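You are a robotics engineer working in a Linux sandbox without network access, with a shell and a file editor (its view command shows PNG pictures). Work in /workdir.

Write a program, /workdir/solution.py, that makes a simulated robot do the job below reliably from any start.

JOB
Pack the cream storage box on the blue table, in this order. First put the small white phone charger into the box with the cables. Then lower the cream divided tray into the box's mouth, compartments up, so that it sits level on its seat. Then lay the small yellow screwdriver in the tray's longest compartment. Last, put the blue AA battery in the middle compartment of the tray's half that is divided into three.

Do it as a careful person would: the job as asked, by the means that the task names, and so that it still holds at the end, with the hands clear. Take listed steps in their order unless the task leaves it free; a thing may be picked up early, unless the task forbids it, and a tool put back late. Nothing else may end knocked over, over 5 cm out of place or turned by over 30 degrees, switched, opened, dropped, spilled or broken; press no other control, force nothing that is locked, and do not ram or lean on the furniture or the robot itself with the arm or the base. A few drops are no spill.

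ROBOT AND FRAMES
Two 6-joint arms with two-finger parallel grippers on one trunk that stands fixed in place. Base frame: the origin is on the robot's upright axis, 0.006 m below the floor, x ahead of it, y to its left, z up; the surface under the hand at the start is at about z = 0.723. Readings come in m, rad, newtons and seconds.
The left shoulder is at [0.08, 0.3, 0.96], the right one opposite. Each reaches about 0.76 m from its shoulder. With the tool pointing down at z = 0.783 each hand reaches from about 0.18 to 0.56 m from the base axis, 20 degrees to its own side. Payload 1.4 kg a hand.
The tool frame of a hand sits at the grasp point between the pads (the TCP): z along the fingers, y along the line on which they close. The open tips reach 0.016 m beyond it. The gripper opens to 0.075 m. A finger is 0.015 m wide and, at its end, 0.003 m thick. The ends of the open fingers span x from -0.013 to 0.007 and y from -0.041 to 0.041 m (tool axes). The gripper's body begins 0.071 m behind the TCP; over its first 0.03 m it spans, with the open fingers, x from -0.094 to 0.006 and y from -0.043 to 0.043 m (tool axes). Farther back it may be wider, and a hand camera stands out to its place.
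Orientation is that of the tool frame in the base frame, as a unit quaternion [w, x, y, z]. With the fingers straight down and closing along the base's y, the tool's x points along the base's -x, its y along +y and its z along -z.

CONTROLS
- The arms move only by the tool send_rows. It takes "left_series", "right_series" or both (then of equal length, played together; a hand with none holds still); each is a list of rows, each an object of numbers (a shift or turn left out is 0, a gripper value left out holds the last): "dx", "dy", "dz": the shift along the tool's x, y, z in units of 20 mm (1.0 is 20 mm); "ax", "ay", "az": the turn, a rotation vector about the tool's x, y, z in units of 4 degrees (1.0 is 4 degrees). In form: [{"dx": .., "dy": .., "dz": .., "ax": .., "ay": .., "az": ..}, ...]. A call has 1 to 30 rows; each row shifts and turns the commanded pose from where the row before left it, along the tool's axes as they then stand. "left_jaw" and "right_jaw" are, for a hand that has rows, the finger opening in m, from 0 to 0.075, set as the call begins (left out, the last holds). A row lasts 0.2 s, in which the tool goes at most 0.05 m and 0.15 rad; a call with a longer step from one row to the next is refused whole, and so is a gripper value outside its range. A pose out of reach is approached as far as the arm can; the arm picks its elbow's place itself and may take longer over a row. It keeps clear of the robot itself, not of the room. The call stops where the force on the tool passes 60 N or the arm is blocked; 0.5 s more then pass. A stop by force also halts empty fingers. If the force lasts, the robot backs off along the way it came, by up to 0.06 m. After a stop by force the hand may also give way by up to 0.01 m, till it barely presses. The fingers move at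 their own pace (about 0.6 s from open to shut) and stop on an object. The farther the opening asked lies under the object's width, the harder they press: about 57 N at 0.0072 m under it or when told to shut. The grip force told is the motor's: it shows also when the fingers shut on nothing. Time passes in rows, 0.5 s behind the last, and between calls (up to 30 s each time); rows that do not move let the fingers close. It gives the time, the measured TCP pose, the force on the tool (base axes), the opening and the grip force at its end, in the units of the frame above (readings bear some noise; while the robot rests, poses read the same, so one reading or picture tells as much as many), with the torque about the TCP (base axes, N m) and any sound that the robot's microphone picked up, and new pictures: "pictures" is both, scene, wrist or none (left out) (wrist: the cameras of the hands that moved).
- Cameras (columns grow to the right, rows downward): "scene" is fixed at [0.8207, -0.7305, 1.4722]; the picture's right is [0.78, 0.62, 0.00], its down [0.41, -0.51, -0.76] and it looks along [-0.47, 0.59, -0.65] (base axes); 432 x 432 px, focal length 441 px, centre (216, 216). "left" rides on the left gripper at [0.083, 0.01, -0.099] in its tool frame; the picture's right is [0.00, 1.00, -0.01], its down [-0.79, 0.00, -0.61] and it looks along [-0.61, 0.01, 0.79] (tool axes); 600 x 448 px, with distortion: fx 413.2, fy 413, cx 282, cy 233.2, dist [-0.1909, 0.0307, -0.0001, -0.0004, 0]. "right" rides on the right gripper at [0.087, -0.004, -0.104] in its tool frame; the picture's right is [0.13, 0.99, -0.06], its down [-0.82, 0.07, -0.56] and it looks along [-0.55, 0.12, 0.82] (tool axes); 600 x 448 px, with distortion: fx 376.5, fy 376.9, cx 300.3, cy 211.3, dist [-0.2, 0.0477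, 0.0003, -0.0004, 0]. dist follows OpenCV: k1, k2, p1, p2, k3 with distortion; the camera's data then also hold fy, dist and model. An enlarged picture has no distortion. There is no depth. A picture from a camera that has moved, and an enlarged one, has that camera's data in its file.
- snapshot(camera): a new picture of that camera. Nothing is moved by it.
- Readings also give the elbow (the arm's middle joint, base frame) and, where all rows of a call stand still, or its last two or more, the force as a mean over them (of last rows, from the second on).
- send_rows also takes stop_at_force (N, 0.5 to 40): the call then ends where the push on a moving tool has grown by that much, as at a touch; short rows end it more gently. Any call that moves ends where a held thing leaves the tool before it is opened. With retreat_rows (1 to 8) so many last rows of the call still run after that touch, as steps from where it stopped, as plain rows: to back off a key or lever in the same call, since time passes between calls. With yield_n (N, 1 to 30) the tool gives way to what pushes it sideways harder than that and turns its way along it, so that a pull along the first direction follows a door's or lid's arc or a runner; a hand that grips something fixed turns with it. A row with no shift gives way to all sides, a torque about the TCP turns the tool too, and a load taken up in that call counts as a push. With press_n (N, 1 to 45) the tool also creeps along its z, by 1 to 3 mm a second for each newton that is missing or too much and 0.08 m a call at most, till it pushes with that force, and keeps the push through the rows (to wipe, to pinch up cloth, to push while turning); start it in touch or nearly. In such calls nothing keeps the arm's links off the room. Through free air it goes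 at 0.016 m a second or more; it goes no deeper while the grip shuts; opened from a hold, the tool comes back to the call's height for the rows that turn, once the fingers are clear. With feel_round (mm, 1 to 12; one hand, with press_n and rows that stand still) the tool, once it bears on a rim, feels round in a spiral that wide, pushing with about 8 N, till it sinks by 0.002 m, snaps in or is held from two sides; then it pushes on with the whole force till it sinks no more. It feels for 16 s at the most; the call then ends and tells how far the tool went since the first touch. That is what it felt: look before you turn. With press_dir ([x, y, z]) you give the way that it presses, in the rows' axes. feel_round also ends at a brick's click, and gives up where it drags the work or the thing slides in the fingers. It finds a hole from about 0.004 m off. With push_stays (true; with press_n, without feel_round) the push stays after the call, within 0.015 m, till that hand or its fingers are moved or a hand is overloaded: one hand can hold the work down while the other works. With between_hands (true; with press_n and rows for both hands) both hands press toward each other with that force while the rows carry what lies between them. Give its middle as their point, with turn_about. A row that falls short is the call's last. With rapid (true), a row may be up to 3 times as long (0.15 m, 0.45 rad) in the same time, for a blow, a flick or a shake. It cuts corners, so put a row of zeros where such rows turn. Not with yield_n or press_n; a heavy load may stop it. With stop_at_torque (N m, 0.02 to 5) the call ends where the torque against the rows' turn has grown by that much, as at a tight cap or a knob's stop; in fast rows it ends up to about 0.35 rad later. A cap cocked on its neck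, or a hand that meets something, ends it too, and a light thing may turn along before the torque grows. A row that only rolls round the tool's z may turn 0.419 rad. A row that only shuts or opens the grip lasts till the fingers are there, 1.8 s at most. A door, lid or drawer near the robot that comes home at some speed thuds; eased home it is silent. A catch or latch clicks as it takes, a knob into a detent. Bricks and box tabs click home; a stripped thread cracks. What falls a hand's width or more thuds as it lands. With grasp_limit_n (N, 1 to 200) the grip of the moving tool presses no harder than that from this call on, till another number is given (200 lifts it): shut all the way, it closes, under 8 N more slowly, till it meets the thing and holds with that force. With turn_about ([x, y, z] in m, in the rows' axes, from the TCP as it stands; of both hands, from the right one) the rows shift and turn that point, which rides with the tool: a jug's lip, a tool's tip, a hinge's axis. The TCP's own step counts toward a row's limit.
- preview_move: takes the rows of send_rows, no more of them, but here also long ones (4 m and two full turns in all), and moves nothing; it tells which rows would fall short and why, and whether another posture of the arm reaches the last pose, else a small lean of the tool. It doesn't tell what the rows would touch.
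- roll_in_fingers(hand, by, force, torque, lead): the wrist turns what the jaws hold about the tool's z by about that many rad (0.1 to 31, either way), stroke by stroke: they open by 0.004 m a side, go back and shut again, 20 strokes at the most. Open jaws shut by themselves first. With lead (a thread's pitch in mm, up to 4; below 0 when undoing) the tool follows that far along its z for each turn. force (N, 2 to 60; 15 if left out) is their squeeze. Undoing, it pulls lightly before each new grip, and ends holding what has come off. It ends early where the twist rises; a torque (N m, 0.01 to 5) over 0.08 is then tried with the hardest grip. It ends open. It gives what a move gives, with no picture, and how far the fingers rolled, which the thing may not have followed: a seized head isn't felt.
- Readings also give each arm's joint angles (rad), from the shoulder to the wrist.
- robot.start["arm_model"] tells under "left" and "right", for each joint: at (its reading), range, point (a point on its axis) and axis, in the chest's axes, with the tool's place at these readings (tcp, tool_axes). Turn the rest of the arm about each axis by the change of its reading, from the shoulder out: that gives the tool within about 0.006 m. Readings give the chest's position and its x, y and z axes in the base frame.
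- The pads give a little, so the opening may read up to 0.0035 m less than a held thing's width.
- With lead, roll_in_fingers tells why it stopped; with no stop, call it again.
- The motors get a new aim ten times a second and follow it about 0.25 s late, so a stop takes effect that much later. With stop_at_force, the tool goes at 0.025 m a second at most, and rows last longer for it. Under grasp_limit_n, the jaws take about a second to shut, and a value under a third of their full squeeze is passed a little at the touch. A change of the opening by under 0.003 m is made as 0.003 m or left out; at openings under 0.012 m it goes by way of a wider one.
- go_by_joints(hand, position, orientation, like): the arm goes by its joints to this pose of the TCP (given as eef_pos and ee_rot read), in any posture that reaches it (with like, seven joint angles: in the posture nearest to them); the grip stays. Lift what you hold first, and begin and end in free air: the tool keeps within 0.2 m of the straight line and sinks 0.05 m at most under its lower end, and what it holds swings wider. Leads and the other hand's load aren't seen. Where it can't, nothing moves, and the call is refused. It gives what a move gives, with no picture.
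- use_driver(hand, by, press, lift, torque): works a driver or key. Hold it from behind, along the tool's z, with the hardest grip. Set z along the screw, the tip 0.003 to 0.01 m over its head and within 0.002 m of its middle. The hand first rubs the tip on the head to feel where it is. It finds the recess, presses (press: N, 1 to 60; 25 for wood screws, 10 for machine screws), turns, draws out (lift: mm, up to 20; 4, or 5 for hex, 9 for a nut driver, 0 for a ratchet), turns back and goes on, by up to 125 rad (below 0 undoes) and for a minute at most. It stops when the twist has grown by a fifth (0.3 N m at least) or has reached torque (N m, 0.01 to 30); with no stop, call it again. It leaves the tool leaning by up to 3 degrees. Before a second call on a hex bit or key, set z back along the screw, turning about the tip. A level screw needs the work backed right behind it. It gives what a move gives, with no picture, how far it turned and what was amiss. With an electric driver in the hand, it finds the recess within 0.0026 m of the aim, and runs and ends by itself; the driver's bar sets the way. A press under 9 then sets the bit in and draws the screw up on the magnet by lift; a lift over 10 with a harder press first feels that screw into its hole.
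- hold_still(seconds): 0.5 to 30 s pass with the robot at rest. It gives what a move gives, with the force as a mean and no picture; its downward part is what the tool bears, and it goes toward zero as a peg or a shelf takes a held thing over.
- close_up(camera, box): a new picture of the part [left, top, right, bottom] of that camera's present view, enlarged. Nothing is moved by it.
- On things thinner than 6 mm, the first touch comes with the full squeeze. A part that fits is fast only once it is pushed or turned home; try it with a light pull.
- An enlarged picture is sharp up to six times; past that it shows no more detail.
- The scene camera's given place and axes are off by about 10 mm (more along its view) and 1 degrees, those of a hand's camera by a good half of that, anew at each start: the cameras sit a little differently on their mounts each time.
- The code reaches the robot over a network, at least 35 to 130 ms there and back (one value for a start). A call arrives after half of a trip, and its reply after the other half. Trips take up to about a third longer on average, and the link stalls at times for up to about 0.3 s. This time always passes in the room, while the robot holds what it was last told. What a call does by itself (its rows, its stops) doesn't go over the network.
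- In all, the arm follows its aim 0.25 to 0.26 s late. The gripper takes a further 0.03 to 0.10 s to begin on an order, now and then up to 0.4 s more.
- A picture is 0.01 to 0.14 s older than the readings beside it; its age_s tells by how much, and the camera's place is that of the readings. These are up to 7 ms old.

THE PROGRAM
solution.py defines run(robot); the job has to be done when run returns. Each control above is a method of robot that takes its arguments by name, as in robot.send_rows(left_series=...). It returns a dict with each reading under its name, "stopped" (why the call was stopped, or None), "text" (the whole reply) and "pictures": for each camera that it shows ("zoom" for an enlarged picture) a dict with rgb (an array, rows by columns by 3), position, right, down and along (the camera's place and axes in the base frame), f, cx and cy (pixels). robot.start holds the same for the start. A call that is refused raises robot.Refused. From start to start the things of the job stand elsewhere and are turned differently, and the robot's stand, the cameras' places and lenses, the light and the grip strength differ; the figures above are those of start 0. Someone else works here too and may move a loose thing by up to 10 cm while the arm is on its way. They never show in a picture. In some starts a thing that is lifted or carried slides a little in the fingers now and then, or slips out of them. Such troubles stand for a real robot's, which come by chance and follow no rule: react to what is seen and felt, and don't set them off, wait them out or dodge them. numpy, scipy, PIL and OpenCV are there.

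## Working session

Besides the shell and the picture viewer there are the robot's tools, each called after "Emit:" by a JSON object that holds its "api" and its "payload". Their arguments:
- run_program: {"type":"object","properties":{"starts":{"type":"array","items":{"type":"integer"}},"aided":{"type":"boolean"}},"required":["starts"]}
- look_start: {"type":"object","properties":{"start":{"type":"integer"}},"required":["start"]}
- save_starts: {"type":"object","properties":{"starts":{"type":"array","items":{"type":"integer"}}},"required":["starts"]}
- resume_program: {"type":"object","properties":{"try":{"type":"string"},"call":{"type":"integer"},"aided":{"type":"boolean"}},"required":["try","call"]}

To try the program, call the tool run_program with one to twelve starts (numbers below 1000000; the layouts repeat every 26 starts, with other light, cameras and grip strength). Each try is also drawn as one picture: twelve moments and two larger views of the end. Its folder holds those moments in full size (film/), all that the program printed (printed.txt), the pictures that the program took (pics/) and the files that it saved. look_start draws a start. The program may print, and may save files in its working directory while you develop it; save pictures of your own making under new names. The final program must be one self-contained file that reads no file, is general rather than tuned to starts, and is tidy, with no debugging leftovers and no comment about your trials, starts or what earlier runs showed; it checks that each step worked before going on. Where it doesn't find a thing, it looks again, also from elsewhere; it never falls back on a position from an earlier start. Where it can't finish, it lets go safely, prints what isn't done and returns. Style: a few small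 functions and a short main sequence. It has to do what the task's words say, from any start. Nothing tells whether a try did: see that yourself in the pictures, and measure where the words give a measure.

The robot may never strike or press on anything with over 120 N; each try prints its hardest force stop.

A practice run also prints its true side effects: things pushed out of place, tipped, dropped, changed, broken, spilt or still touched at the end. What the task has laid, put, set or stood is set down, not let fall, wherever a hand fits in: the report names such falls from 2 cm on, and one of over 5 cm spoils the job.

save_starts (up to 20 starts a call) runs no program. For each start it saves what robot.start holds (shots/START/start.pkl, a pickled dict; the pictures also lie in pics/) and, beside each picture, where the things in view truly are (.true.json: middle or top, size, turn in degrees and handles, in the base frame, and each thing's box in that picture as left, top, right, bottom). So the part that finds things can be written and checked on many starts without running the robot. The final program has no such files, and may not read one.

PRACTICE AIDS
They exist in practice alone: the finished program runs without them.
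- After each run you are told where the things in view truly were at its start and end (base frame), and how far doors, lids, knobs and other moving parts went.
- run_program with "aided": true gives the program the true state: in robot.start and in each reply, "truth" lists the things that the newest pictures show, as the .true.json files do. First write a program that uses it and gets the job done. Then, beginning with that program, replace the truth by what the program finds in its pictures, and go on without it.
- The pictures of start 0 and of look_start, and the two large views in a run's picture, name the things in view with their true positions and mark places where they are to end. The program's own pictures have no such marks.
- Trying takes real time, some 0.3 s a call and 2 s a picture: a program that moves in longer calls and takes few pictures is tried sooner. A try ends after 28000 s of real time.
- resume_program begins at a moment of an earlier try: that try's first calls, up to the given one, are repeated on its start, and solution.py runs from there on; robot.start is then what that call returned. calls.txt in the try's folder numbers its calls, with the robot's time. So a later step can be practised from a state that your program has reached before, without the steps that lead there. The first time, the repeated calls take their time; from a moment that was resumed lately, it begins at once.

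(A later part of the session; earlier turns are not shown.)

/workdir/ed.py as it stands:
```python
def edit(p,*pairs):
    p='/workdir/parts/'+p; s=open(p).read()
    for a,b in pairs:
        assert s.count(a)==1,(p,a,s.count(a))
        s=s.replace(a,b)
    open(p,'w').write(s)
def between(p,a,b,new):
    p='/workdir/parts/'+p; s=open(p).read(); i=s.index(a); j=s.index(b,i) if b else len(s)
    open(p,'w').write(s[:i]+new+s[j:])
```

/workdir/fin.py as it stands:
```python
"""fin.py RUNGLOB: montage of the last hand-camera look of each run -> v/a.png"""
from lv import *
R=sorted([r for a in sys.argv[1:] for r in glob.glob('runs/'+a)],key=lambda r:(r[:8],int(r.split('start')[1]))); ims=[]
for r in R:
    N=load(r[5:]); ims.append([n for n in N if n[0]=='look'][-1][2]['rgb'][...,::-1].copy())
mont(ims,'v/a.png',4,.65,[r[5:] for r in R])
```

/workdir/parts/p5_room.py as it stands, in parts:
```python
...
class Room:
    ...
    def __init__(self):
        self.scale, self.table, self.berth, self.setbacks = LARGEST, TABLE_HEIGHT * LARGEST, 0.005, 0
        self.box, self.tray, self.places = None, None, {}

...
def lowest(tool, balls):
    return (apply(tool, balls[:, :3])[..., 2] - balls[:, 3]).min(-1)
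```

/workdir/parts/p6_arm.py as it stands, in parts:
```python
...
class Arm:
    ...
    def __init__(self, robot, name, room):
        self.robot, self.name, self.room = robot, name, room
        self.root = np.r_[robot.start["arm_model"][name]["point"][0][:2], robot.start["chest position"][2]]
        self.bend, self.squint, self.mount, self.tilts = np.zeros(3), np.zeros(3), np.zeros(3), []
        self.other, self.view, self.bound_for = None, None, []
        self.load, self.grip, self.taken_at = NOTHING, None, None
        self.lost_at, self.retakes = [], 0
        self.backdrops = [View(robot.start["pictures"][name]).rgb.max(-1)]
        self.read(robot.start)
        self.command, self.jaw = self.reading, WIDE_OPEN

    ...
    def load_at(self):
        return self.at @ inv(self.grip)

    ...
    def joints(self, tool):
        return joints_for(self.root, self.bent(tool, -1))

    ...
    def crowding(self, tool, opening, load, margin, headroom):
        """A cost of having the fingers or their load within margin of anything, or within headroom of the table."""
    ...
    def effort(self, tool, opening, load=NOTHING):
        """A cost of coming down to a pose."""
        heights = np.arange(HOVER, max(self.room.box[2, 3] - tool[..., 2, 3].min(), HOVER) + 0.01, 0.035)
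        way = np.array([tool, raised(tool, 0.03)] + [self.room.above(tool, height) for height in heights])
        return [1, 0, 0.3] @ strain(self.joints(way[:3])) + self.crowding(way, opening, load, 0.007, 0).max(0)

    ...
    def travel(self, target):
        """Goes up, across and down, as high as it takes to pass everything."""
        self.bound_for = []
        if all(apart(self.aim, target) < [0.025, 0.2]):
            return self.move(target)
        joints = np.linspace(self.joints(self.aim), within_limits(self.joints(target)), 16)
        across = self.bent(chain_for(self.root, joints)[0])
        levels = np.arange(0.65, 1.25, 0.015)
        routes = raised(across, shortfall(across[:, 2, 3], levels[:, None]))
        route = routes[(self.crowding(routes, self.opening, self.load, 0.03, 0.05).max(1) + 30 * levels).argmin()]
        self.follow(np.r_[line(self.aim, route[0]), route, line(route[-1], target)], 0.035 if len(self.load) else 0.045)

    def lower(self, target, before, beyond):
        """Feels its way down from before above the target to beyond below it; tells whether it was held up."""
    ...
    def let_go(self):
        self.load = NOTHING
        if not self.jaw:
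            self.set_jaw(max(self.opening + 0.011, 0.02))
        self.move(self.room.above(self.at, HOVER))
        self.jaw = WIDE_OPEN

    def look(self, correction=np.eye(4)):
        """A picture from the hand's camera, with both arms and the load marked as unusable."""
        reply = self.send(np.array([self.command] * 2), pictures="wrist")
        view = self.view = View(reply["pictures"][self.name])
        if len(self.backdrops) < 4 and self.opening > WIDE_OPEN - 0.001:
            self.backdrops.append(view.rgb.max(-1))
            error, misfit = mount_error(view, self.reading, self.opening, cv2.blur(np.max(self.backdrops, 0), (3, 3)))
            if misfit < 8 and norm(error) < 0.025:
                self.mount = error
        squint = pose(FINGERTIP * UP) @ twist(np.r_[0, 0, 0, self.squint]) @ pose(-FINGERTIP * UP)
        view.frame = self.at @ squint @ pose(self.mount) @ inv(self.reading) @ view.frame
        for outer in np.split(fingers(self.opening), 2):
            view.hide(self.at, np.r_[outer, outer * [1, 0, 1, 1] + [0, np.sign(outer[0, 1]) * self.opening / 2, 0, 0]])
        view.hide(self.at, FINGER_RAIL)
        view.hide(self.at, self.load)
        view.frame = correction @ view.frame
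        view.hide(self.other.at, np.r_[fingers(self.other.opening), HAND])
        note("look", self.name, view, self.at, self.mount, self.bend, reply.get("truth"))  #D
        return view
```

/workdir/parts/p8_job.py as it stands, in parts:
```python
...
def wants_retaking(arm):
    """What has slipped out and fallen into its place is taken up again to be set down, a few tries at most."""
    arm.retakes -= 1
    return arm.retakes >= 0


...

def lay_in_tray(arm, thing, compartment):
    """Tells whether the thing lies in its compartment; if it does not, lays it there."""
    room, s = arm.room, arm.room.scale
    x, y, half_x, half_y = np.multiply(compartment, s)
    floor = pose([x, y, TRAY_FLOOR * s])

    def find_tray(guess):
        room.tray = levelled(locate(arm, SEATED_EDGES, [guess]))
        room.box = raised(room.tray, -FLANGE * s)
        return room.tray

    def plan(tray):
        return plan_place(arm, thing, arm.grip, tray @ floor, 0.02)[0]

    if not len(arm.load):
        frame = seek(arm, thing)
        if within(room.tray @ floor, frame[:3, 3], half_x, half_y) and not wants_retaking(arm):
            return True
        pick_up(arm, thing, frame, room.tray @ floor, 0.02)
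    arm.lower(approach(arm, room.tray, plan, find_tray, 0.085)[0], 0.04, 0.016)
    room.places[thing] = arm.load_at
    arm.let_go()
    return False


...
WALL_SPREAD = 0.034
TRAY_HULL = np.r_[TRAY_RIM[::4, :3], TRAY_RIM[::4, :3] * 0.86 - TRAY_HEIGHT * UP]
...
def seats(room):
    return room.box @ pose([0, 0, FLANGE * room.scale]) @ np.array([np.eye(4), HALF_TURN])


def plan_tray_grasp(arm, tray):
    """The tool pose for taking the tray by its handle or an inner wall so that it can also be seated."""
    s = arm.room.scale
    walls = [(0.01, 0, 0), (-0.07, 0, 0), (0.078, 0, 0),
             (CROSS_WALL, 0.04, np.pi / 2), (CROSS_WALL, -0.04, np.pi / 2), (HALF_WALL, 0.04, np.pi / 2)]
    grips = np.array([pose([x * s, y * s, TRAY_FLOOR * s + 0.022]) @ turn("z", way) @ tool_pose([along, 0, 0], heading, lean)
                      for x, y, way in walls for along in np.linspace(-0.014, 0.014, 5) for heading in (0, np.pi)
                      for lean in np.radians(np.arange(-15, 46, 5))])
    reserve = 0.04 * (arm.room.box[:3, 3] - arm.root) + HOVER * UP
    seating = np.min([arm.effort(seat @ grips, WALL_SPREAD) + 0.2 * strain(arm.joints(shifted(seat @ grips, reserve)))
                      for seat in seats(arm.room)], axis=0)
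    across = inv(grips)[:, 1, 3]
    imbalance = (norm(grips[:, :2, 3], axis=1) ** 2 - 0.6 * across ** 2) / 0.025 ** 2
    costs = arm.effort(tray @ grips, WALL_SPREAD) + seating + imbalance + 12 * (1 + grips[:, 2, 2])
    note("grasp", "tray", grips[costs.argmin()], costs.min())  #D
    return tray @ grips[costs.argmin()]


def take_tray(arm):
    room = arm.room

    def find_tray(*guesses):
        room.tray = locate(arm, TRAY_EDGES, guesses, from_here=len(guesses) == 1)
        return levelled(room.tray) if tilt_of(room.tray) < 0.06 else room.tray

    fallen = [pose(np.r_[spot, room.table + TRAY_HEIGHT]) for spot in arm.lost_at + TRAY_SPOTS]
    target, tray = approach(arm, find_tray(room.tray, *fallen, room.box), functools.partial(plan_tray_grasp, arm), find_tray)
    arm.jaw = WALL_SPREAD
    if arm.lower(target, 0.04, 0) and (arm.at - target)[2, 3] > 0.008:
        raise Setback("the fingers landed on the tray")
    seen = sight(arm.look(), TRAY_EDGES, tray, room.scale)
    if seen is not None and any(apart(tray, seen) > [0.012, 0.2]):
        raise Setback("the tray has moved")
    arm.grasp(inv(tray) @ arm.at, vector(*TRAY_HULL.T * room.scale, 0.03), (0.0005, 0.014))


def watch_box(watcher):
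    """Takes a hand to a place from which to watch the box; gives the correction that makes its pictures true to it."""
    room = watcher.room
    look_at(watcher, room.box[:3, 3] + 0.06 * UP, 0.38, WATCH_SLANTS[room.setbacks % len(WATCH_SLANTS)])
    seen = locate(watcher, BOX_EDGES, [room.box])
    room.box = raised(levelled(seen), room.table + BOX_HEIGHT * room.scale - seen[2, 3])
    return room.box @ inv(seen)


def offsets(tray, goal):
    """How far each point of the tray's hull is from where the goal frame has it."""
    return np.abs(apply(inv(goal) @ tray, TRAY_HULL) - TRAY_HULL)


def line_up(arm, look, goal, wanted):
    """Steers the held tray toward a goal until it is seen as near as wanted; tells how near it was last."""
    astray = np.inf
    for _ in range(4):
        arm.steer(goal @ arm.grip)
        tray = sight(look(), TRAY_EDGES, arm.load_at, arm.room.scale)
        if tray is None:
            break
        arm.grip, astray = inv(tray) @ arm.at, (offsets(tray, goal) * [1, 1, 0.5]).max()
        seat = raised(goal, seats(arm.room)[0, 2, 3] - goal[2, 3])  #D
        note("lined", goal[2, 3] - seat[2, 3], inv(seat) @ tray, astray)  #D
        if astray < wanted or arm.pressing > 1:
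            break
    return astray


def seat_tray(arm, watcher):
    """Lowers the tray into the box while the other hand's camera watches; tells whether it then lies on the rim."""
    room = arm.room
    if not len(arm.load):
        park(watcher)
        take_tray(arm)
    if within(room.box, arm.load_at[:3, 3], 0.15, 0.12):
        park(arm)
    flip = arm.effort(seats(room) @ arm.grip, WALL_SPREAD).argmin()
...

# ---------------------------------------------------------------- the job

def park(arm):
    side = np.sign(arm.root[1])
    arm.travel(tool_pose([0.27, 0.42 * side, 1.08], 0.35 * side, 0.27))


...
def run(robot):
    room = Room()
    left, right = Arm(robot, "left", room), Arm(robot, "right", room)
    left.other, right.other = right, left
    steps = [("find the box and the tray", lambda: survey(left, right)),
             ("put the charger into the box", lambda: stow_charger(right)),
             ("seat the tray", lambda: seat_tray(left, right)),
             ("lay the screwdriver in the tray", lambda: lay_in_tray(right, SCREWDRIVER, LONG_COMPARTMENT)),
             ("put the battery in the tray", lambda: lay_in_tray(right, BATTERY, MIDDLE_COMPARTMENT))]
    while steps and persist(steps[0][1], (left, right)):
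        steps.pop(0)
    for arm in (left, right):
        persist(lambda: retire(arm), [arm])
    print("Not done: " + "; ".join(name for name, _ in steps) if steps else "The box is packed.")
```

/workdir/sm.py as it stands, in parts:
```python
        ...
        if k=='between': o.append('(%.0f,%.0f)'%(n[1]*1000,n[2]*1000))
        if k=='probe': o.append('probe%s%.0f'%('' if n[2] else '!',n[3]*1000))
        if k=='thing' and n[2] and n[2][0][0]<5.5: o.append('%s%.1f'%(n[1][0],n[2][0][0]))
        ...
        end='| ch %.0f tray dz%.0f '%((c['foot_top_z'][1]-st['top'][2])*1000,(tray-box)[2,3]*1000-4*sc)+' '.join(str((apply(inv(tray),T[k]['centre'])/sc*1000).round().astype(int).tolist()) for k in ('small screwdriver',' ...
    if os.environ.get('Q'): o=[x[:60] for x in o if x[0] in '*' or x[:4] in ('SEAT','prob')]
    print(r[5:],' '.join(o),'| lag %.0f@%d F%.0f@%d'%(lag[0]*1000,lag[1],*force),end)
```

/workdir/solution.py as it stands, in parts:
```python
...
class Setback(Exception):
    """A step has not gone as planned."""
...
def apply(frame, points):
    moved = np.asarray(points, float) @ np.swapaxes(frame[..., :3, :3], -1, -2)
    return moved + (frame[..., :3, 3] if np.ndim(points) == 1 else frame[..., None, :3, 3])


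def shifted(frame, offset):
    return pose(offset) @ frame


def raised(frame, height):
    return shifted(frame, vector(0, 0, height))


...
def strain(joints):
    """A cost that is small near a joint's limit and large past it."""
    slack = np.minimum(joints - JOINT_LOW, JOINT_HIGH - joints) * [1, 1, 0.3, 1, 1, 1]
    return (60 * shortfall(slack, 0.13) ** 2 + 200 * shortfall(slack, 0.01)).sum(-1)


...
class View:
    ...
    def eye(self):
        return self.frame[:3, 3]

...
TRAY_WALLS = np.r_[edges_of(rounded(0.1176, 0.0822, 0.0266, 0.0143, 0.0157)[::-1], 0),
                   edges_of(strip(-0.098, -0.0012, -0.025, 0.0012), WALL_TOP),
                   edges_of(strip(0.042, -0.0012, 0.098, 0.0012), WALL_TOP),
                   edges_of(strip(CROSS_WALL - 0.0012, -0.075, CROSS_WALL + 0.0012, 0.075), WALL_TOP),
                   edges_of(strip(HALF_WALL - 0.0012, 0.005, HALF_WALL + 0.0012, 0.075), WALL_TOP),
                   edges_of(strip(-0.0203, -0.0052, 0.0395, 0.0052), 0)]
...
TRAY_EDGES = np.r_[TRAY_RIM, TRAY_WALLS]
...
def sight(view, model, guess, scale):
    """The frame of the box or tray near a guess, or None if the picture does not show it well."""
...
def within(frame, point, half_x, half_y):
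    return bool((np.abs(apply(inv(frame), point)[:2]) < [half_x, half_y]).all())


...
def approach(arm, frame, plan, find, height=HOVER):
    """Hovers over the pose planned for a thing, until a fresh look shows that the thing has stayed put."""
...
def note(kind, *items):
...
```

View /workdir/v/a.png

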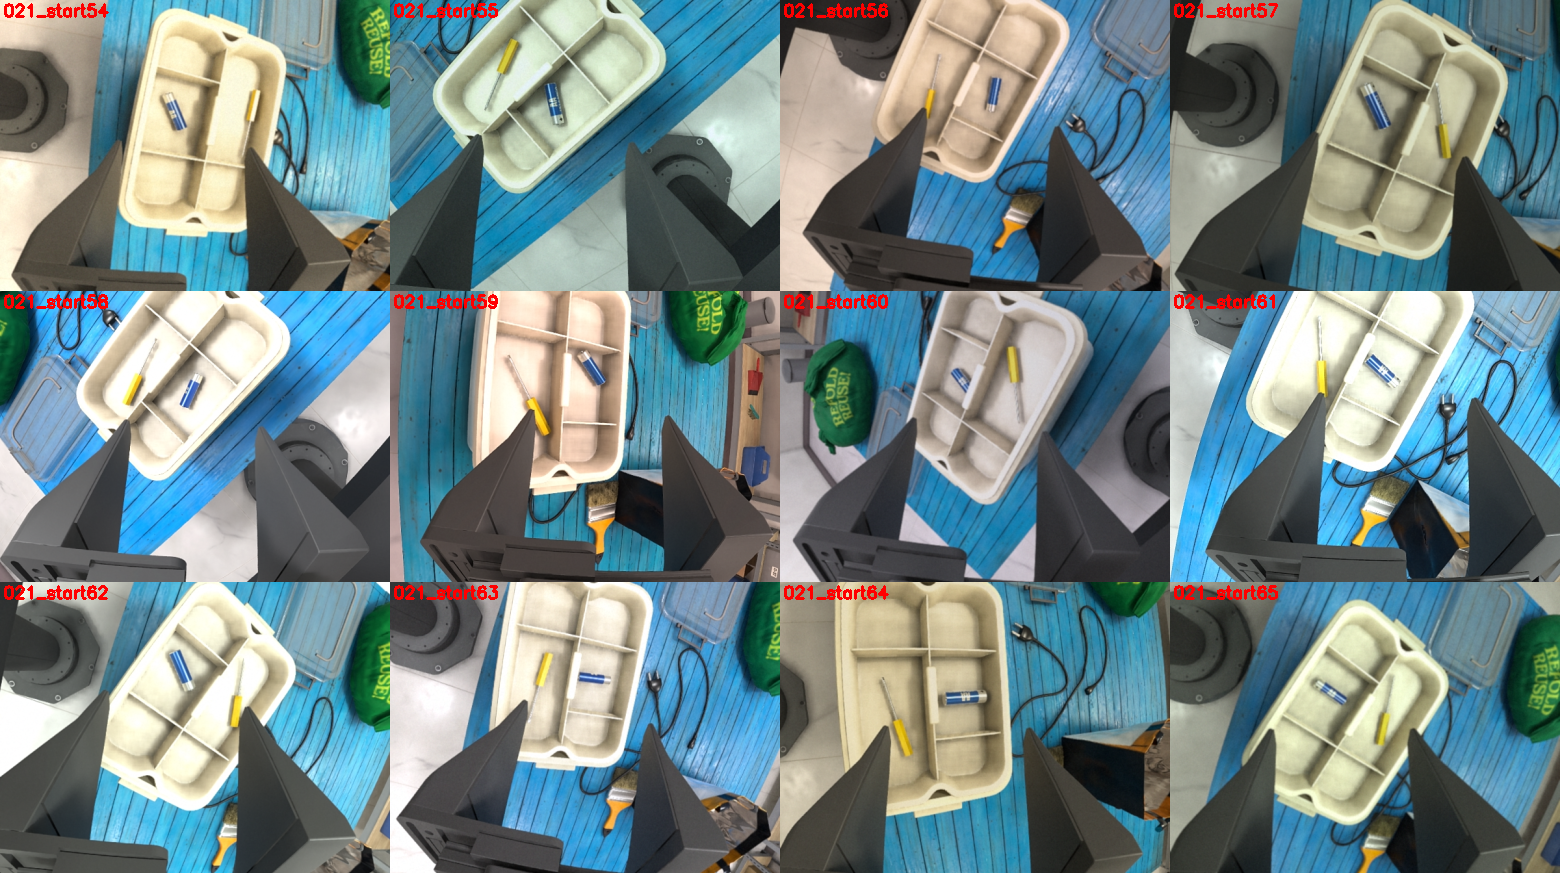

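```bash
cd /workdir && cat > /tmp/e.py <<'EOF'
import sys; sys.path.insert(0,'/workdir')
from ed import *
edit('p8_job.py',
('''    arm.lower(approach(arm, room.tray, plan, find_tray, 0.085)[0], 0.04, 0.016)
''','''    target, tray = approach(arm, room.tray, plan, find_tray, 0.085)
    set_down(arm, target, (tray @ floor)[2, 3])
'''),
('''def lay_in_tray(arm, thing, compartment):''','''def set_down(arm, target, floor):
    """Lowers the load to a floor; a leaning hand that a wall holds up edges forward, off the wall."""
    for forward in (0, 0.009, 0.018):
        arm.lower(shifted(target, forward * target[:3, 2] * [1, 1, 0]), 0.04, 0.016)
        note("down", lowest(arm.at, arm.load) - floor)  #D
        if lowest(arm.at, arm.load) < floor + 0.012:
            break


def lay_in_tray(arm, thing, compartment):'''),
('''    note("grasp", "tray", grips''','''    costs += sum(5 * (norm(grips - failed, axis=(1, 2)) < 0.005) for failed in arm.room.failed_grips)
    note("grasp", "tray", grips'''),
('''        raise Setback("the fingers landed on the tray")''','''        room.failed_grips.append(inv(tray) @ target)
        raise Setback("the fingers landed on the tray")'''),
('''    """Takes a hand to a place from which to watch the box; gives the correction that makes its pictures true to it."""''',
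 '''    """Takes a hand to a place from which to watch the box, and makes its pictures from there true to the box."""'''),
('    return room.box @ inv(seen)\n','    watcher.correction = room.box @ inv(seen)\n'),
('def line_up(arm, look, goal, wanted):','def line_up(arm, goal, wanted):'),
('sight(look(), TRAY_EDGES, arm.load_at','sight(arm.other.look(), TRAY_EDGES, arm.load_at'),
('seat_tray(left, right)','seat_tray(left)'),
)
between('p8_job.py','def seat_tray(','# ---------------------------------------------------------------- the job','''def is_seated(arm):
    """Whether the watching hand sees the tray level on the box's rim, once this arm is out of the way."""
    room, seat = arm.room, seats(arm.room)[0]
    park(arm)
    tray = sight(arm.other.look(), TRAY_WALLS, room.tray, room.scale)
    if tray is None:
        return False
    room.tray = tray
    gaps = (apply(inv(seat) @ tray, TRAY_HULL) - TRAY_HULL)[:, 2]  #D
    note("seated", inv(seat) @ tray, gaps.min(), gaps.max())  #D
    return offsets(tray, seat)[:, 2].max() < 0.006


def seat_tray(arm):
    """Tells whether the tray is on its seat; if it is not, lowers it there while the other hand's camera watches."""
    room, watcher = arm.room, arm.other
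    if not len(arm.load):
        if watcher.correction is not None and is_seated(arm) and not wants_retaking(arm):
            return True
        park(watcher)
        take_tray(arm)
    if within(room.box, arm.load_at[:3, 3], 0.15, 0.12):
        park(arm)
    flip = arm.effort(seats(room) @ arm.grip, WALL_SPREAD).argmin()
    arm.bound_for = [raised(seats(room)[flip] @ arm.grip, height) for height in (0, 0.11)]
    watch_box(watcher)
    seat = seats(room)[flip]
    arm.travel(raised(seat @ arm.grip, 0.11))
    for height, wanted in ((0.1, 0.04), (0.075, 0.015), (0.058, 0.005), (0.046, 0.003)):
        if line_up(arm, raised(seat, height), wanted) > 5 * wanted:
            raise Setback("the tray does not line up with the box")
    line_up(arm, raised(seat, 0.018), 0.005)
    if offsets(arm.load_at, seat).max() > 0.03:
        raise Setback("the tray is caught on the rim")
    arm.lower(seat @ arm.grip, 0.015, 0.015)
    room.tray = seat
    arm.let_go()
    return False


''')
edit('p6_arm.py',
('self.other, self.view, self.bound_for = None, None, []','self.other, self.view, self.correction, self.bound_for = None, None, None, []'),
('        self.bound_for = []\n','        self.correction, self.bound_for = None, []\n'),
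('def look(self, correction=np.eye(4)):','def look(self):'),
('        view.frame = correction @ view.frame\n','        if self.correction is not None:\n            view.frame = self.correction @ view.frame\n'),
('''        route = routes[(self.crowding(routes, self.opening, self.load, 0.03, 0.05).max(1) + 30 * levels).argmin()]
''','''        costs = self.crowding(routes, self.opening, self.load, 0.03, 0.05) + 0.02 * strain(self.joints(routes))
        route = routes[(costs.max(1) + 30 * levels).argmin()]
'''))
edit('p5_room.py',('self.box, self.tray, self.places = None, None, {}','self.box, self.tray, self.places, self.failed_grips = None, None, {}, []'))
EOF
python /tmp/e.py; sed -i "s/        if k=='probe':/        if k=='down': o.append('down%.0f'%(n[1]*1000))\n        if k=='probe':/; s/('SEAT','prob')/('SEAT','prob','down')/" sm.py; python build.py dev; awk 'length>120{print FILENAME": "FNR": "length}' parts/p*.py; python -m pyflakes solution.py 2>&1 | head
```

```text
1247 lines
parts/p3_view.py: 40: 122
parts/p6_arm.py: 34: 122
parts/p7_look.py: 113: 122
parts/p8_job.py: 37: 129
parts/p8_job.py: 201: 125
parts/p8_job.py: 223: 125
python3.13: No module named pyflakes
```

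Emit:
{"api": "run_program", "payload": {"starts": [66,67,68,69,70,71,72,73,74,75,85,89], "aided": true}}

```text
start 66: the program ran to its end; ended at 319 s after 204 calls; force stops 0; side effects: none; picture: runs/022_start66/film.png
truly, at the start (base frame, m): phone charger middle [0.387, -0.201, 0.718], turned 63.0 degrees; divided tray middle [0.397, 0.312, 0.726], turned -139.0 degrees; tray seat in the storage box's mouth top [0.445, 0.035, 0.825], turned 0.0 degrees; small screwdriver middle [0.465, -0.335, 0.713], turned 86.0 degrees; long tray compartment top [0.348, 0.32, 0.71], turned -139.0 degrees; aa battery middle [0.461, -0.252, 0.714], turned 167.0 degrees; middle tray compartment top [0.416, 0.278, 0.71], turned -139.0 degrees; blower cord middle [0.46, 0.114, 0.781]; hot air blower middle [0.446, 0.109, 0.768], turned 3.0 degrees; black audio cable middle [0.414, -0.051, 0.777]; blower plug middle [0.488, 0.065, 0.772], turned 144.0 degrees; grey cable middle [0.406, -0.048, 0.769]; grey cable USB plug middle [0.435, -0.045, 0.781], turned -87.0 degrees; storage box middle [0.445, 0.035, 0.783], turned 0.0 degrees; storage box lid middle [0.655, 0.328, 0.731], turned -87.0 degrees; coiled black cable middle [0.421, 0.022, 0.785]
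truly, at the end (base frame, m): divided tray middle [0.444, 0.034, 0.844], turned 90.0 degrees; tray seat in the storage box's mouth top [0.445, 0.035, 0.825], turned 0.0 degrees; small screwdriver middle [0.482, 0.075, 0.834], turned 112.0 degrees; long tray compartment top [0.482, 0.066, 0.828], turned 90.0 degrees; aa battery middle [0.397, 0.034, 0.834], turned 162.0 degrees
truly, parts that move: lid carry handle turns from 0 (shut) to 180 (open) degrees: -0 at the start, -0 to -0 on the way, -0 at the end; blower switch slides from 0 (shut) to 9 (open) mm: -0 at the start, -0 to -0 on the way, -0 at the end
Setback: the charger is not between the fingers
The box is packed.
cpu 34 looks 39

start 67: the program ran to its end; ended at 297 s after 182 calls; force stops 0; side effects: none; picture: runs/022_start67/film.png
truly, at the start (base frame, m): phone charger middle [0.354, -0.27, 0.738], turned -168.0 degrees; divided tray middle [0.472, 0.303, 0.747], turned -27.0 degrees; tray seat in the storage box's mouth top [0.441, -0.077, 0.848], turned 0.0 degrees; small screwdriver middle [0.417, -0.363, 0.734], turned -1.0 degrees; long tray compartment top [0.483, 0.254, 0.731], turned -27.0 degrees; aa battery middle [0.511, -0.41, 0.735], turned -7.0 degrees; middle tray compartment top [0.497, 0.334, 0.731], turned -27.0 degrees; black audio cable middle [0.409, -0.165, 0.798]; grey cable middle [0.401, -0.162, 0.791]; first audio cable jack middle [0.416, -0.119, 0.806], turned -61.0 degrees; thin cable jack middle [0.445, -0.127, 0.796], turned -174.0 degrees; laptop power adapter middle [0.471, -0.129, 0.806], turned -91.0 degrees; thin black cable middle [0.412, -0.107, 0.796]; monitor power adapter middle [0.399, -0.115, 0.777], turned 91.0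 degrees; router power adapter middle [0.46, -0.117, 0.777], turned 91.0 degrees; coiled cable jack middle [0.381, -0.091, 0.808], turned 17.0 degrees
truly, at the end (base frame, m): divided tray middle [0.44, -0.08, 0.868], turned -90.0 degrees; tray seat in the storage box's mouth top [0.441, -0.077, 0.848], turned 0.0 degrees; small screwdriver middle [0.403, -0.113, 0.857], turned 84.0 degrees; long tray compartment top [0.401, -0.112, 0.851], turned -90.0 degrees; aa battery middle [0.473, -0.08, 0.858], turned -62.0 degrees; middle tray compartment top [0.479, -0.088, 0.851], turned -90.0 degrees
truly, parts that move: blower switch slides from 0 (shut) to 9 (open) mm: -0 at the start, -0 to -0 on the way, -0 at the end; left lid latch turns from 0 (shut) to 100 (open) degrees: 0.1 at the start, 0.1 to 0.1 on the way, 0.1 at the end; lid carry handle turns from 0 (shut) to 180 (open) degrees: -0 at the start, -0 to -0 on the way, -0 at the end; right lid latch turns from 0 (shut) to 100 (open) degrees: 86.8 at the start, 86.8 to 86.8 on the way, 86.8 at the end
The box is packed.
cpu 31 looks 37

start 68: the program ran to its end; ended at 299 s after 184 calls; force stops 0; side effects: none; picture: runs/022_start68/film.png
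truly, at the start (base frame, m): phone charger middle [0.309, -0.316, 0.714], turned -52.0 degrees; divided tray middle [0.491, 0.225, 0.723], turned 82.0 degrees; tray seat in the storage box's mouth top [0.427, -0.095, 0.819], turned 4.0 degrees; small screwdriver middle [0.447, -0.318, 0.71], turned -65.0 degrees; long tray compartment top [0.532, 0.251, 0.707], turned 82.0 degrees; aa battery middle [0.313, -0.379, 0.711], turned 117.0 degrees; middle tray compartment top [0.455, 0.237, 0.707], turned 82.0 degrees; black audio cable middle [0.404, -0.181, 0.772]; grey cable middle [0.396, -0.179, 0.765]; first audio cable jack middle [0.406, -0.136, 0.779], turned -56.0 degrees; thin cable jack middle [0.435, -0.142, 0.77], turned -169.0 degrees; laptop power adapter middle [0.46, -0.142, 0.779], turned -86.0 degrees; thin black cable middle [0.402, -0.125, 0.769]; monitor power adapter middle [0.39, -0.134, 0.751], turned 96.0 degrees; coiled cable jack middle [0.371, -0.112, 0.781], turned 22.0 degrees; coiled black cable middle [0.405, -0.109, 0.781]
truly, at the end (base frame, m): divided tray middle [0.426, -0.095, 0.838], turned 95.0 degrees; tray seat in the storage box's mouth top [0.427, -0.095, 0.819], turned 4.0 degrees; small screwdriver middle [0.462, -0.061, 0.828], turned -98.0 degrees; long tray compartment top [0.461, -0.061, 0.822], turned 95.0 degrees; aa battery middle [0.395, -0.091, 0.828], turned -94.0 degrees
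truly, parts that move: left lid latch turns from 0 (shut) to 100 (open) degrees: 0.2 at the start, 0.2 to 0.2 on the way, 0.2 at the end; blower switch slides from 0 (shut) to 8 (open) mm: -0 at the start, -0 to -0 on the way, -0 at the end; lid carry handle turns from 0 (shut) to 180 (open) degrees: -0 at the start, -0 to -0 on the way, -0 at the end; right lid latch turns from 0 (shut) to 100 (open) degrees: 95 at the start, 95 to 95 on the way, 95 at the end
The box is packed.
cpu 34 looks 39

start 69: the program ran to its end; ended at 293 s after 176 calls; force stops 0; side effects: none; picture: runs/022_start69/film.png
truly, at the start (base frame, m): phone charger middle [0.314, -0.407, 0.739], turned -42.0 degrees; divided tray middle [0.464, 0.229, 0.748], turned 5.0 degrees; tray seat in the storage box's mouth top [0.466, -0.136, 0.847], turned 175.0 degrees; small screwdriver middle [0.465, -0.379, 0.734], turned -174.0 degrees; long tray compartment top [0.499, 0.194, 0.731], turned 5.0 degrees; aa battery middle [0.327, -0.316, 0.736], turned 173.0 degrees; middle tray compartment top [0.468, 0.268, 0.731], turned 5.0 degrees; blower cord middle [0.444, -0.214, 0.803]; blower plug middle [0.42, -0.162, 0.793], turned -40.0 degrees; hot air blower middle [0.459, -0.211, 0.79], turned 178.0 degrees; storage box middle [0.466, -0.136, 0.805], turned 175.0 degrees; modem middle [0.475, -0.17, 0.747], turned -95.0 degrees; coiled black cable middle [0.492, -0.125, 0.807]; laptop power adapter middle [0.441, -0.083, 0.806], turned 84.0 degrees; router power adapter middle [0.451, -0.095, 0.777], turned -94.0 degrees; thin cable jack middle [0.467, -0.087, 0.797], turned 1.0 degrees
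truly, at the end (base frame, m): divided tray middle [0.465, -0.138, 0.867], turned 85.0 degrees; tray seat in the storage box's mouth top [0.466, -0.136, 0.847], turned 175.0 degrees; small screwdriver middle [0.51, -0.111, 0.856], turned -90.0 degrees; long tray compartment top [0.506, -0.11, 0.851], turned 85.0 degrees; aa battery middle [0.423, -0.13, 0.857], turned -87.0 degrees; middle tray compartment top [0.427, -0.127, 0.851], turned 85.0 degrees; storage box middle [0.466, -0.136, 0.805], turned 175.0 degrees
truly, parts that move: left lid latch turns from 0 (shut) to 100 (open) degrees: 0.2 at the start, 0.2 to 0.2 on the way, 0.2 at the end; blower switch slides from 0 (shut) to 9 (open) mm: -0 at the start, -0 to -0 on the way, -0 at the end; blower fan turns from 0 (shut) to 360 (open) degrees: 0 at the start, 0 to 0 on the way, 0 at the end; lid carry handle turns from 0 (shut) to 180 (open) degrees: -0 at the start, -0 to -0 on the way, -0 at the end; right lid latch turns from 0 (shut) to 100 (open) degrees: 86.7 at the start, 86.7 to 86.7 on the way, 86.7 at the end
The box is packed.
cpu 30 looks 32

start 70: the program ran to its end; ended at 398 s after 234 calls; force stops 0; side effects: none; picture: runs/022_start70/film.png
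truly, at the start (base frame, m): phone charger middle [0.415, -0.243, 0.812], turned 20.0 degrees; divided tray middle [0.447, 0.323, 0.822], turned -56.0 degrees; tray seat in the storage box's mouth top [0.465, -0.037, 0.931], turned -170.0 degrees; small screwdriver middle [0.491, -0.306, 0.807], turned -62.0 degrees; long tray compartment top [0.432, 0.271, 0.804], turned -56.0 degrees; aa battery middle [0.478, -0.386, 0.808], turned -67.0 degrees; middle tray compartment top [0.487, 0.34, 0.804], turned -56.0 degrees; blower cord middle [0.463, -0.125, 0.882]; hot air blower middle [0.477, -0.118, 0.869], turned -166.0 degrees; blower plug middle [0.424, -0.077, 0.871], turned -24.0 degrees; black audio cable middle [0.483, 0.063, 0.877]; modem middle [0.483, -0.071, 0.821], turned -80.0 degrees; grey cable USB plug middle [0.461, 0.052, 0.882], turned 103.0 degrees; grey cable middle [0.492, 0.061, 0.869]; storage box middle [0.465, -0.037, 0.885], turned -170.0 degrees; laptop power adapter middle [0.424, 0.013, 0.885], turned 99.0 degrees
truly, at the end (base frame, m): divided tray middle [0.463, -0.037, 0.952], turned -81.0 degrees; tray seat in the storage box's mouth top [0.465, -0.037, 0.931], turned -171.0 degrees; small screwdriver middle [0.434, -0.081, 0.94], turned -78.0 degrees; long tray compartment top [0.428, -0.078, 0.934], turned -81.0 degrees; aa battery middle [0.501, -0.035, 0.941], turned 28.0 degrees; middle tray compartment top [0.506, -0.038, 0.934], turned -81.0 degrees
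truly, parts that move: blower switch slides from 0 (shut) to 9 (open) mm: -0 at the start, -0 to -0 on the way, -0 at the end
The box is packed.
cpu 54 looks 53

start 71: the program ran to its end; ended at 347 s after 199 calls; force stops 0; side effects: none; picture: runs/022_start71/film.png
truly, at the start (base frame, m): phone charger middle [0.446, -0.323, 0.792], turned 72.0 degrees; divided tray middle [0.467, 0.283, 0.801], turned 179.0 degrees; tray seat in the storage box's mouth top [0.463, -0.012, 0.909], turned 104.0 degrees; small screwdriver middle [0.577, -0.302, 0.787], turned 157.0 degrees; long tray compartment top [0.434, 0.325, 0.783], turned 179.0 degrees; aa battery middle [0.488, -0.232, 0.788], turned 174.0 degrees; middle tray compartment top [0.458, 0.241, 0.783], turned 179.0 degrees; coiled cable jack middle [0.493, -0.071, 0.866], turned 122.0 degrees; hot air blower middle [0.385, -0.031, 0.848], turned 109.0 degrees; blower plug middle [0.42, 0.026, 0.85], turned -110.0 degrees; coiled black cable middle [0.484, -0.034, 0.866]; modem middle [0.432, -0.033, 0.801], turned -166.0 degrees; blower cord middle [0.376, -0.018, 0.861]; monitor power adapter middle [0.514, -0.045, 0.833], turned -164.0 degrees; thin black cable middle [0.502, -0.034, 0.853]; laptop power adapter middle [0.509, 0.033, 0.864], turned 14.0 degrees
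truly, at the end (base frame, m): divided tray middle [0.462, -0.013, 0.93], turned -166.0 degrees; tray seat in the storage box's mouth top [0.463, -0.012, 0.909], turned 104.0 degrees; small screwdriver middle [0.418, 0.016, 0.919], turned -146.0 degrees; long tray compartment top [0.418, 0.019, 0.912], turned -166.0 degrees; aa battery middle [0.471, -0.054, 0.92], turned -50.0 degrees; middle tray compartment top [0.464, -0.056, 0.912], turned -166.0 degrees
truly, parts that move: blower switch slides from 0 (shut) to 9 (open) mm: -0 at the start, -0 to -0 on the way, -0 at the end; lid carry handle turns from 0 (shut) to 180 (open) degrees: -0 at the start, -0 to -0 on the way, -0 at the end; right lid latch turns from 0 (shut) to 100 (open) degrees: 86.6 at the start, 86.6 to 86.6 on the way, 86.6 at the end; left lid latch turns from 0 (shut) to 100 (open) degrees: 0.1 at the start, 0.1 to 0.1 on the way, 0.1 at the end
The box is packed.
cpu 35 looks 34

start 72: the program ran to its end; ended at 294 s after 190 calls; force stops 0; side effects: none; picture: runs/022_start72/film.png
truly, at the start (base frame, m): phone charger middle [0.463, -0.257, 0.729], turned 23.0 degrees; divided tray middle [0.45, 0.251, 0.737], turned -57.0 degrees; tray seat in the storage box's mouth top [0.482, -0.066, 0.837], turned 178.0 degrees; small screwdriver middle [0.558, -0.239, 0.723], turned 175.0 degrees; long tray compartment top [0.435, 0.204, 0.721], turned -57.0 degrees; aa battery middle [0.503, -0.348, 0.725], turned -97.0 degrees; middle tray compartment top [0.487, 0.265, 0.721], turned -57.0 degrees; blower cord middle [0.463, -0.144, 0.794]; hot air blower middle [0.476, -0.141, 0.78], turned -178.0 degrees; blower plug middle [0.436, -0.094, 0.783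], turned -39.0 degrees; storage box middle [0.482, -0.066, 0.795], turned 178.0 degrees; modem middle [0.491, -0.099, 0.737], turned -92.0 degrees; coiled black cable middle [0.506, -0.054, 0.797]; coiled cable jack middle [0.541, -0.055, 0.798], turned -165.0 degrees; thin black cable middle [0.511, -0.038, 0.786]; laptop power adapter middle [0.454, -0.014, 0.795], turned 87.0 degrees
truly, at the end (base frame, m): divided tray middle [0.48, -0.066, 0.856], turned -92.0 degrees; tray seat in the storage box's mouth top [0.481, -0.066, 0.837], turned 178.0 degrees; small screwdriver middle [0.445, -0.1, 0.845], turned 98.0 degrees; long tray compartment top [0.44, -0.096, 0.84], turned -92.0 degrees; aa battery middle [0.526, -0.069, 0.847], turned -81.0 degrees; middle tray compartment top [0.518, -0.075, 0.84], turned -92.0 degrees
truly, parts that move: lid carry handle turns from 0 (shut) to 180 (open) degrees: 0 at the start, 0 to 0 on the way, 0 at the end; blower switch slides from 0 (shut) to 9 (open) mm: -0 at the start, -0 to -0 on the way, -0 at the end; blower fan turns from 0 (shut) to 360 (open) degrees: -0 at the start, -0 to -0 on the way, -0 at the end
The box is packed.
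cpu 30 looks 33

start 73: the program ran to its end; ended at 442 s after 269 calls; force stops 0; side effects: none; picture: runs/022_start73/film.png
truly, at the start (base frame, m): phone charger middle [0.338, -0.106, 0.73], turned 71.0 degrees; divided tray middle [0.432, 0.374, 0.739], turned 173.0 degrees; tray seat in the storage box's mouth top [0.466, 0.012, 0.839], turned -1.0 degrees; small screwdriver middle [0.521, -0.226, 0.725], turned 46.0 degrees; long tray compartment top [0.405, 0.416, 0.723], turned 173.0 degrees; aa battery middle [0.415, -0.273, 0.726], turned 148.0 degrees; middle tray compartment top [0.419, 0.337, 0.723], turned 173.0 degrees; coiled cable USB plug middle [0.401, -0.076, 0.791], turned -166.0 degrees; black audio cable middle [0.434, -0.075, 0.79]; blower cord middle [0.484, 0.091, 0.784]; hot air blower middle [0.467, 0.086, 0.78], turned -2.0 degrees; grey cable middle [0.425, -0.072, 0.782]; grey cable USB plug middle [0.455, -0.07, 0.794], turned -88.0 degrees; thin cable USB plug middle [0.435, -0.062, 0.787], turned -152.0 degrees; first audio cable jack middle [0.441, -0.03, 0.797], turned -62.0 degrees; laptop power adapter middle [0.495, -0.04, 0.797], turned -92.0 degrees
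truly, at the end (base frame, m): divided tray middle [0.466, 0.013, 0.858], turned 89.0 degrees; tray seat in the storage box's mouth top [0.466, 0.012, 0.839], turned -1.0 degrees; small screwdriver middle [0.512, 0.041, 0.847], turned 107.0 degrees; long tray compartment top [0.505, 0.044, 0.842], turned 89.0 degrees; aa battery middle [0.427, 0.024, 0.848], turned 109.0 degrees; middle tray compartment top [0.428, 0.021, 0.842], turned 89.0 degrees
truly, parts that move: lid carry handle turns from 0 (shut) to 180 (open) degrees: -0 at the start, -0 to -0 on the way, -0 at the end; blower switch slides from 0 (shut) to 9 (open) mm: -0 at the start, -0 to -0 on the way, -0 at the end; left lid latch turns from 0 (shut) to 100 (open) degrees: 0.1 at the start, 0.1 to 0.1 on the way, 0.1 at the end; right lid latch turns from 0 (shut) to 100 (open) degrees: 91.2 at the start, 91.2 to 91.2 on the way, 91.2 at the end
Setback: it slipped out of the fingers
Setback: it does not stay in one place
Setback: it slipped out of the fingers
The box is packed.
cpu 49 looks 63

start 74: the program ran to its end; ended at 340 s after 208 calls; force stops 0; side effects: none; picture: runs/022_start74/film.png
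truly, at the start (base frame, m): phone charger middle [0.28, -0.439, 0.743], turned 72.0 degrees; divided tray middle [0.396, 0.305, 0.752], turned -143.0 degrees; tray seat in the storage box's mouth top [0.39, -0.075, 0.852], turned 78.0 degrees; small screwdriver middle [0.465, -0.378, 0.738], turned 139.0 degrees; long tray compartment top [0.347, 0.317, 0.735], turned -143.0 degrees; aa battery middle [0.373, -0.421, 0.74], turned -116.0 degrees; middle tray compartment top [0.413, 0.27, 0.735], turned -143.0 degrees; grey cable middle [0.465, -0.131, 0.795]; monitor power adapter middle [0.419, -0.124, 0.781], turned 170.0 degrees; first audio cable jack middle [0.426, -0.108, 0.81], turned 17.0 degrees; black audio cable middle [0.47, -0.124, 0.803]; thin black cable middle [0.413, -0.109, 0.8]; coiled black cable middle [0.398, -0.102, 0.812]; grey cable USB plug middle [0.468, -0.101, 0.807], turned -9.0 degrees; storage box middle [0.39, -0.075, 0.81], turned 78.0 degrees; thin cable jack middle [0.439, -0.081, 0.801], turned -95.0 degrees
truly, at the end (base frame, m): divided tray middle [0.392, -0.076, 0.872], turned 168.0 degrees; tray seat in the storage box's mouth top [0.39, -0.075, 0.852], turned 78.0 degrees; small screwdriver middle [0.365, -0.022, 0.861], turned 178.0 degrees; long tray compartment top [0.369, -0.031, 0.855], turned 168.0 degrees; aa battery middle [0.374, -0.113, 0.862], turned 173.0 degrees; middle tray compartment top [0.376, -0.112, 0.855], turned 168.0 degrees
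truly, parts that move: left lid latch turns from 0 (shut) to 100 (open) degrees: 0.1 at the start, 0.1 to 0.1 on the way, 0.1 at the end; lid carry handle turns from 0 (shut) to 180 (open) degrees: -0 at the start, -0 to -0 on the way, -0 at the end; blower switch slides from 0 (shut) to 9 (open) mm: -0 at the start, -0 to -0 on the way, -0 at the end; blower fan turns from 0 (shut) to 360 (open) degrees: -0 at the start, -0 to -0 on the way, -0 at the end; right lid latch turns from 0 (shut) to 100 (open) degrees: 93.6 at the start, 93.6 to 93.6 on the way, 93.6 at the end
The box is packed.
cpu 34 looks 42

start 75: the program ran to its end; ended at 338 s after 190 calls; force stops 0; side effects: none; picture: runs/022_start75/film.png
truly, at the start (base frame, m): phone charger middle [0.287, -0.465, 0.806], turned -110.0 degrees; divided tray middle [0.472, 0.256, 0.815], turned -53.0 degrees; tray seat in the storage box's mouth top [0.414, -0.16, 0.925], turned 34.0 degrees; small screwdriver middle [0.491, -0.49, 0.8], turned 141.0 degrees; long tray compartment top [0.459, 0.203, 0.797], turned -53.0 degrees; aa battery middle [0.321, -0.375, 0.802], turned -129.0 degrees; middle tray compartment top [0.51, 0.274, 0.797], turned -53.0 degrees; thin black cable middle [0.406, -0.204, 0.868]; coiled black cable middle [0.4, -0.187, 0.88]; laptop power adapter middle [0.472, -0.188, 0.879], turned -57.0 degrees; router power adapter middle [0.455, -0.184, 0.847], turned 125.0 degrees; storage box middle [0.414, -0.16, 0.879], turned 34.0 degrees; modem middle [0.383, -0.137, 0.815], turned 124.0 degrees; wide paint brush middle [0.642, -0.437, 0.803], turned -96.0 degrees; hot air blower middle [0.369, -0.091, 0.863], turned 38.0 degrees; blower plug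 middle [0.435, -0.106, 0.866], turned 178.0 degrees
truly, at the end (base frame, m): divided tray middle [0.414, -0.158, 0.946], turned -56.0 degrees; tray seat in the storage box's mouth top [0.414, -0.16, 0.925], turned 34.0 degrees; small screwdriver middle [0.399, -0.207, 0.934], turned 131.0 degrees; long tray compartment top [0.398, -0.21, 0.928], turned -56.0 degrees; aa battery middle [0.447, -0.141, 0.936], turned -158.0 degrees; middle tray compartment top [0.453, -0.141, 0.928], turned -56.0 degrees; storage box middle [0.414, -0.16, 0.879], turned 34.0 degrees
truly, parts that move: blower switch slides from 0 (shut) to 9 (open) mm: -0 at the start, -0 to -0 on the way, -0 at the end; left lid latch turns from 0 (shut) to 100 (open) degrees: 0.1 at the start, 0.1 to 0.1 on the way, 0.1 at the end
The box is packed.
cpu 36 looks 36

start 85: the program ran to its end; ended at 358 s after 199 calls; force stops 0; side effects: storage box was pushed out of place; picture: runs/022_start85/film.png
truly, at the start (base frame, m): phone charger middle [0.477, -0.112, 0.797], turned -50.0 degrees; divided tray middle [0.59, 0.389, 0.806], turned -72.0 degrees; tray seat in the storage box's mouth top [0.638, 0.06, 0.915], turned -2.0 degrees; small screwdriver middle [0.551, -0.313, 0.791], turned 144.0 degrees; long tray compartment top [0.561, 0.343, 0.788], turned -72.0 degrees; aa battery middle [0.625, -0.297, 0.793], turned -89.0 degrees; middle tray compartment top [0.632, 0.394, 0.788], turned -72.0 degrees; hot air blower middle [0.642, 0.142, 0.853], turned 3.0 degrees; blower cord middle [0.657, 0.147, 0.867]; coiled cable jack middle [0.573, 0.047, 0.872], turned 15.0 degrees; coiled cable USB plug middle [0.565, -0.034, 0.862], turned -167.0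 degrees; modem middle [0.627, 0.097, 0.805], turned 88.0 degrees; coiled black cable middle [0.611, 0.047, 0.871]; grey cable middle [0.592, -0.03, 0.853]; black audio cable middle [0.601, -0.034, 0.861]; storage box middle [0.638, 0.06, 0.869], turned -2.0 degrees
truly, at the end (base frame, m): divided tray middle [0.633, 0.136, 0.936], turned -83.0 degrees; tray seat in the storage box's mouth top [0.635, 0.138, 0.915], turned 7.0 degrees; small screwdriver middle [0.606, 0.106, 0.924], turned 121.0 degrees; long tray compartment top [0.596, 0.097, 0.918], turned -83.0 degrees; aa battery middle [0.697, 0.123, 0.926], turned -83.0 degrees; middle tray compartment top [0.676, 0.132, 0.918], turned -83.0 degrees
truly, parts that move: blower switch slides from 0 (shut) to 9 (open) mm: -0 at the start, -0 to -0 on the way, -0 at the end; left lid latch turns from 0 (shut) to 100 (open) degrees: 0.1 at the start, 0.1 to 0.1 on the way, 0.1 at the end
Setback: the right arm did not get there: stopped in row 27 (right hand): the arm was blocked; the commanded pose is now the measured one
Setback: the right arm did not get there: out of reach
The box is packed.
cpu 40 looks 33

start 89: the program ran to its end; ended at 454 s after 272 calls; force stops 0; side effects: none; picture: runs/022_start89/film.png
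truly, at the start (base frame, m): phone charger middle [0.61, -0.284, 0.732], turned 144.0 degrees; divided tray middle [0.509, 0.288, 0.741], turned -174.0 degrees; tray seat in the storage box's mouth top [0.543, -0.069, 0.84], turned 8.0 degrees; small screwdriver middle [0.634, -0.385, 0.727], turned 168.0 degrees; long tray compartment top [0.473, 0.323, 0.724], turned -174.0 degrees; aa battery middle [0.545, -0.343, 0.728], turned 134.0 degrees; middle tray compartment top [0.505, 0.249, 0.724], turned -174.0 degrees; grey cable middle [0.515, -0.158, 0.784]; black audio cable middle [0.523, -0.16, 0.791]; grey cable USB plug middle [0.544, -0.151, 0.796], turned -80.0 degrees; first audio cable jack middle [0.524, -0.114, 0.799], turned -54.0 degrees; coiled cable jack middle [0.486, -0.09, 0.801], turned 25.0 degrees; monitor power adapter middle [0.506, -0.112, 0.77], turned 99.0 degrees; thin black cable middle [0.518, -0.102, 0.789]; coiled black cable middle [0.52, -0.086, 0.8]; laptop power adapter middle [0.578, -0.116, 0.799], turned -83.0 degrees
truly, at the end (base frame, m): divided tray middle [0.543, -0.071, 0.859], turned -83.0 degrees; tray seat in the storage box's mouth top [0.543, -0.07, 0.84], turned 8.0 degrees; small screwdriver middle [0.507, -0.113, 0.849], turned -108.0 degrees; long tray compartment top [0.509, -0.108, 0.843], turned -83.0 degrees; aa battery middle [0.579, -0.066, 0.849], turned -171.0 degrees; middle tray compartment top [0.582, -0.074, 0.843], turned -83.0 degrees
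truly, parts that move: blower switch slides from 0 (shut) to 9 (open) mm: -0 at the start, -0 to -0 on the way, -0 at the end; left lid latch turns from 0 (shut) to 100 (open) degrees: 0.2 at the start, 0.2 to 0.2 on the way, 0.2 at the end; lid carry handle turns from 0 (shut) to 180 (open) degrees: -0 at the start, -0 to -0 on the way, -0 at the end; right lid latch turns from 0 (shut) to 100 (open) degrees: 90.8 at the start, 90.8 to 90.8 on the way, 90.8 at the end
Setback: the tray has moved
Setback: the tray has moved
The box is packed.
cpu 51 looks 56
```

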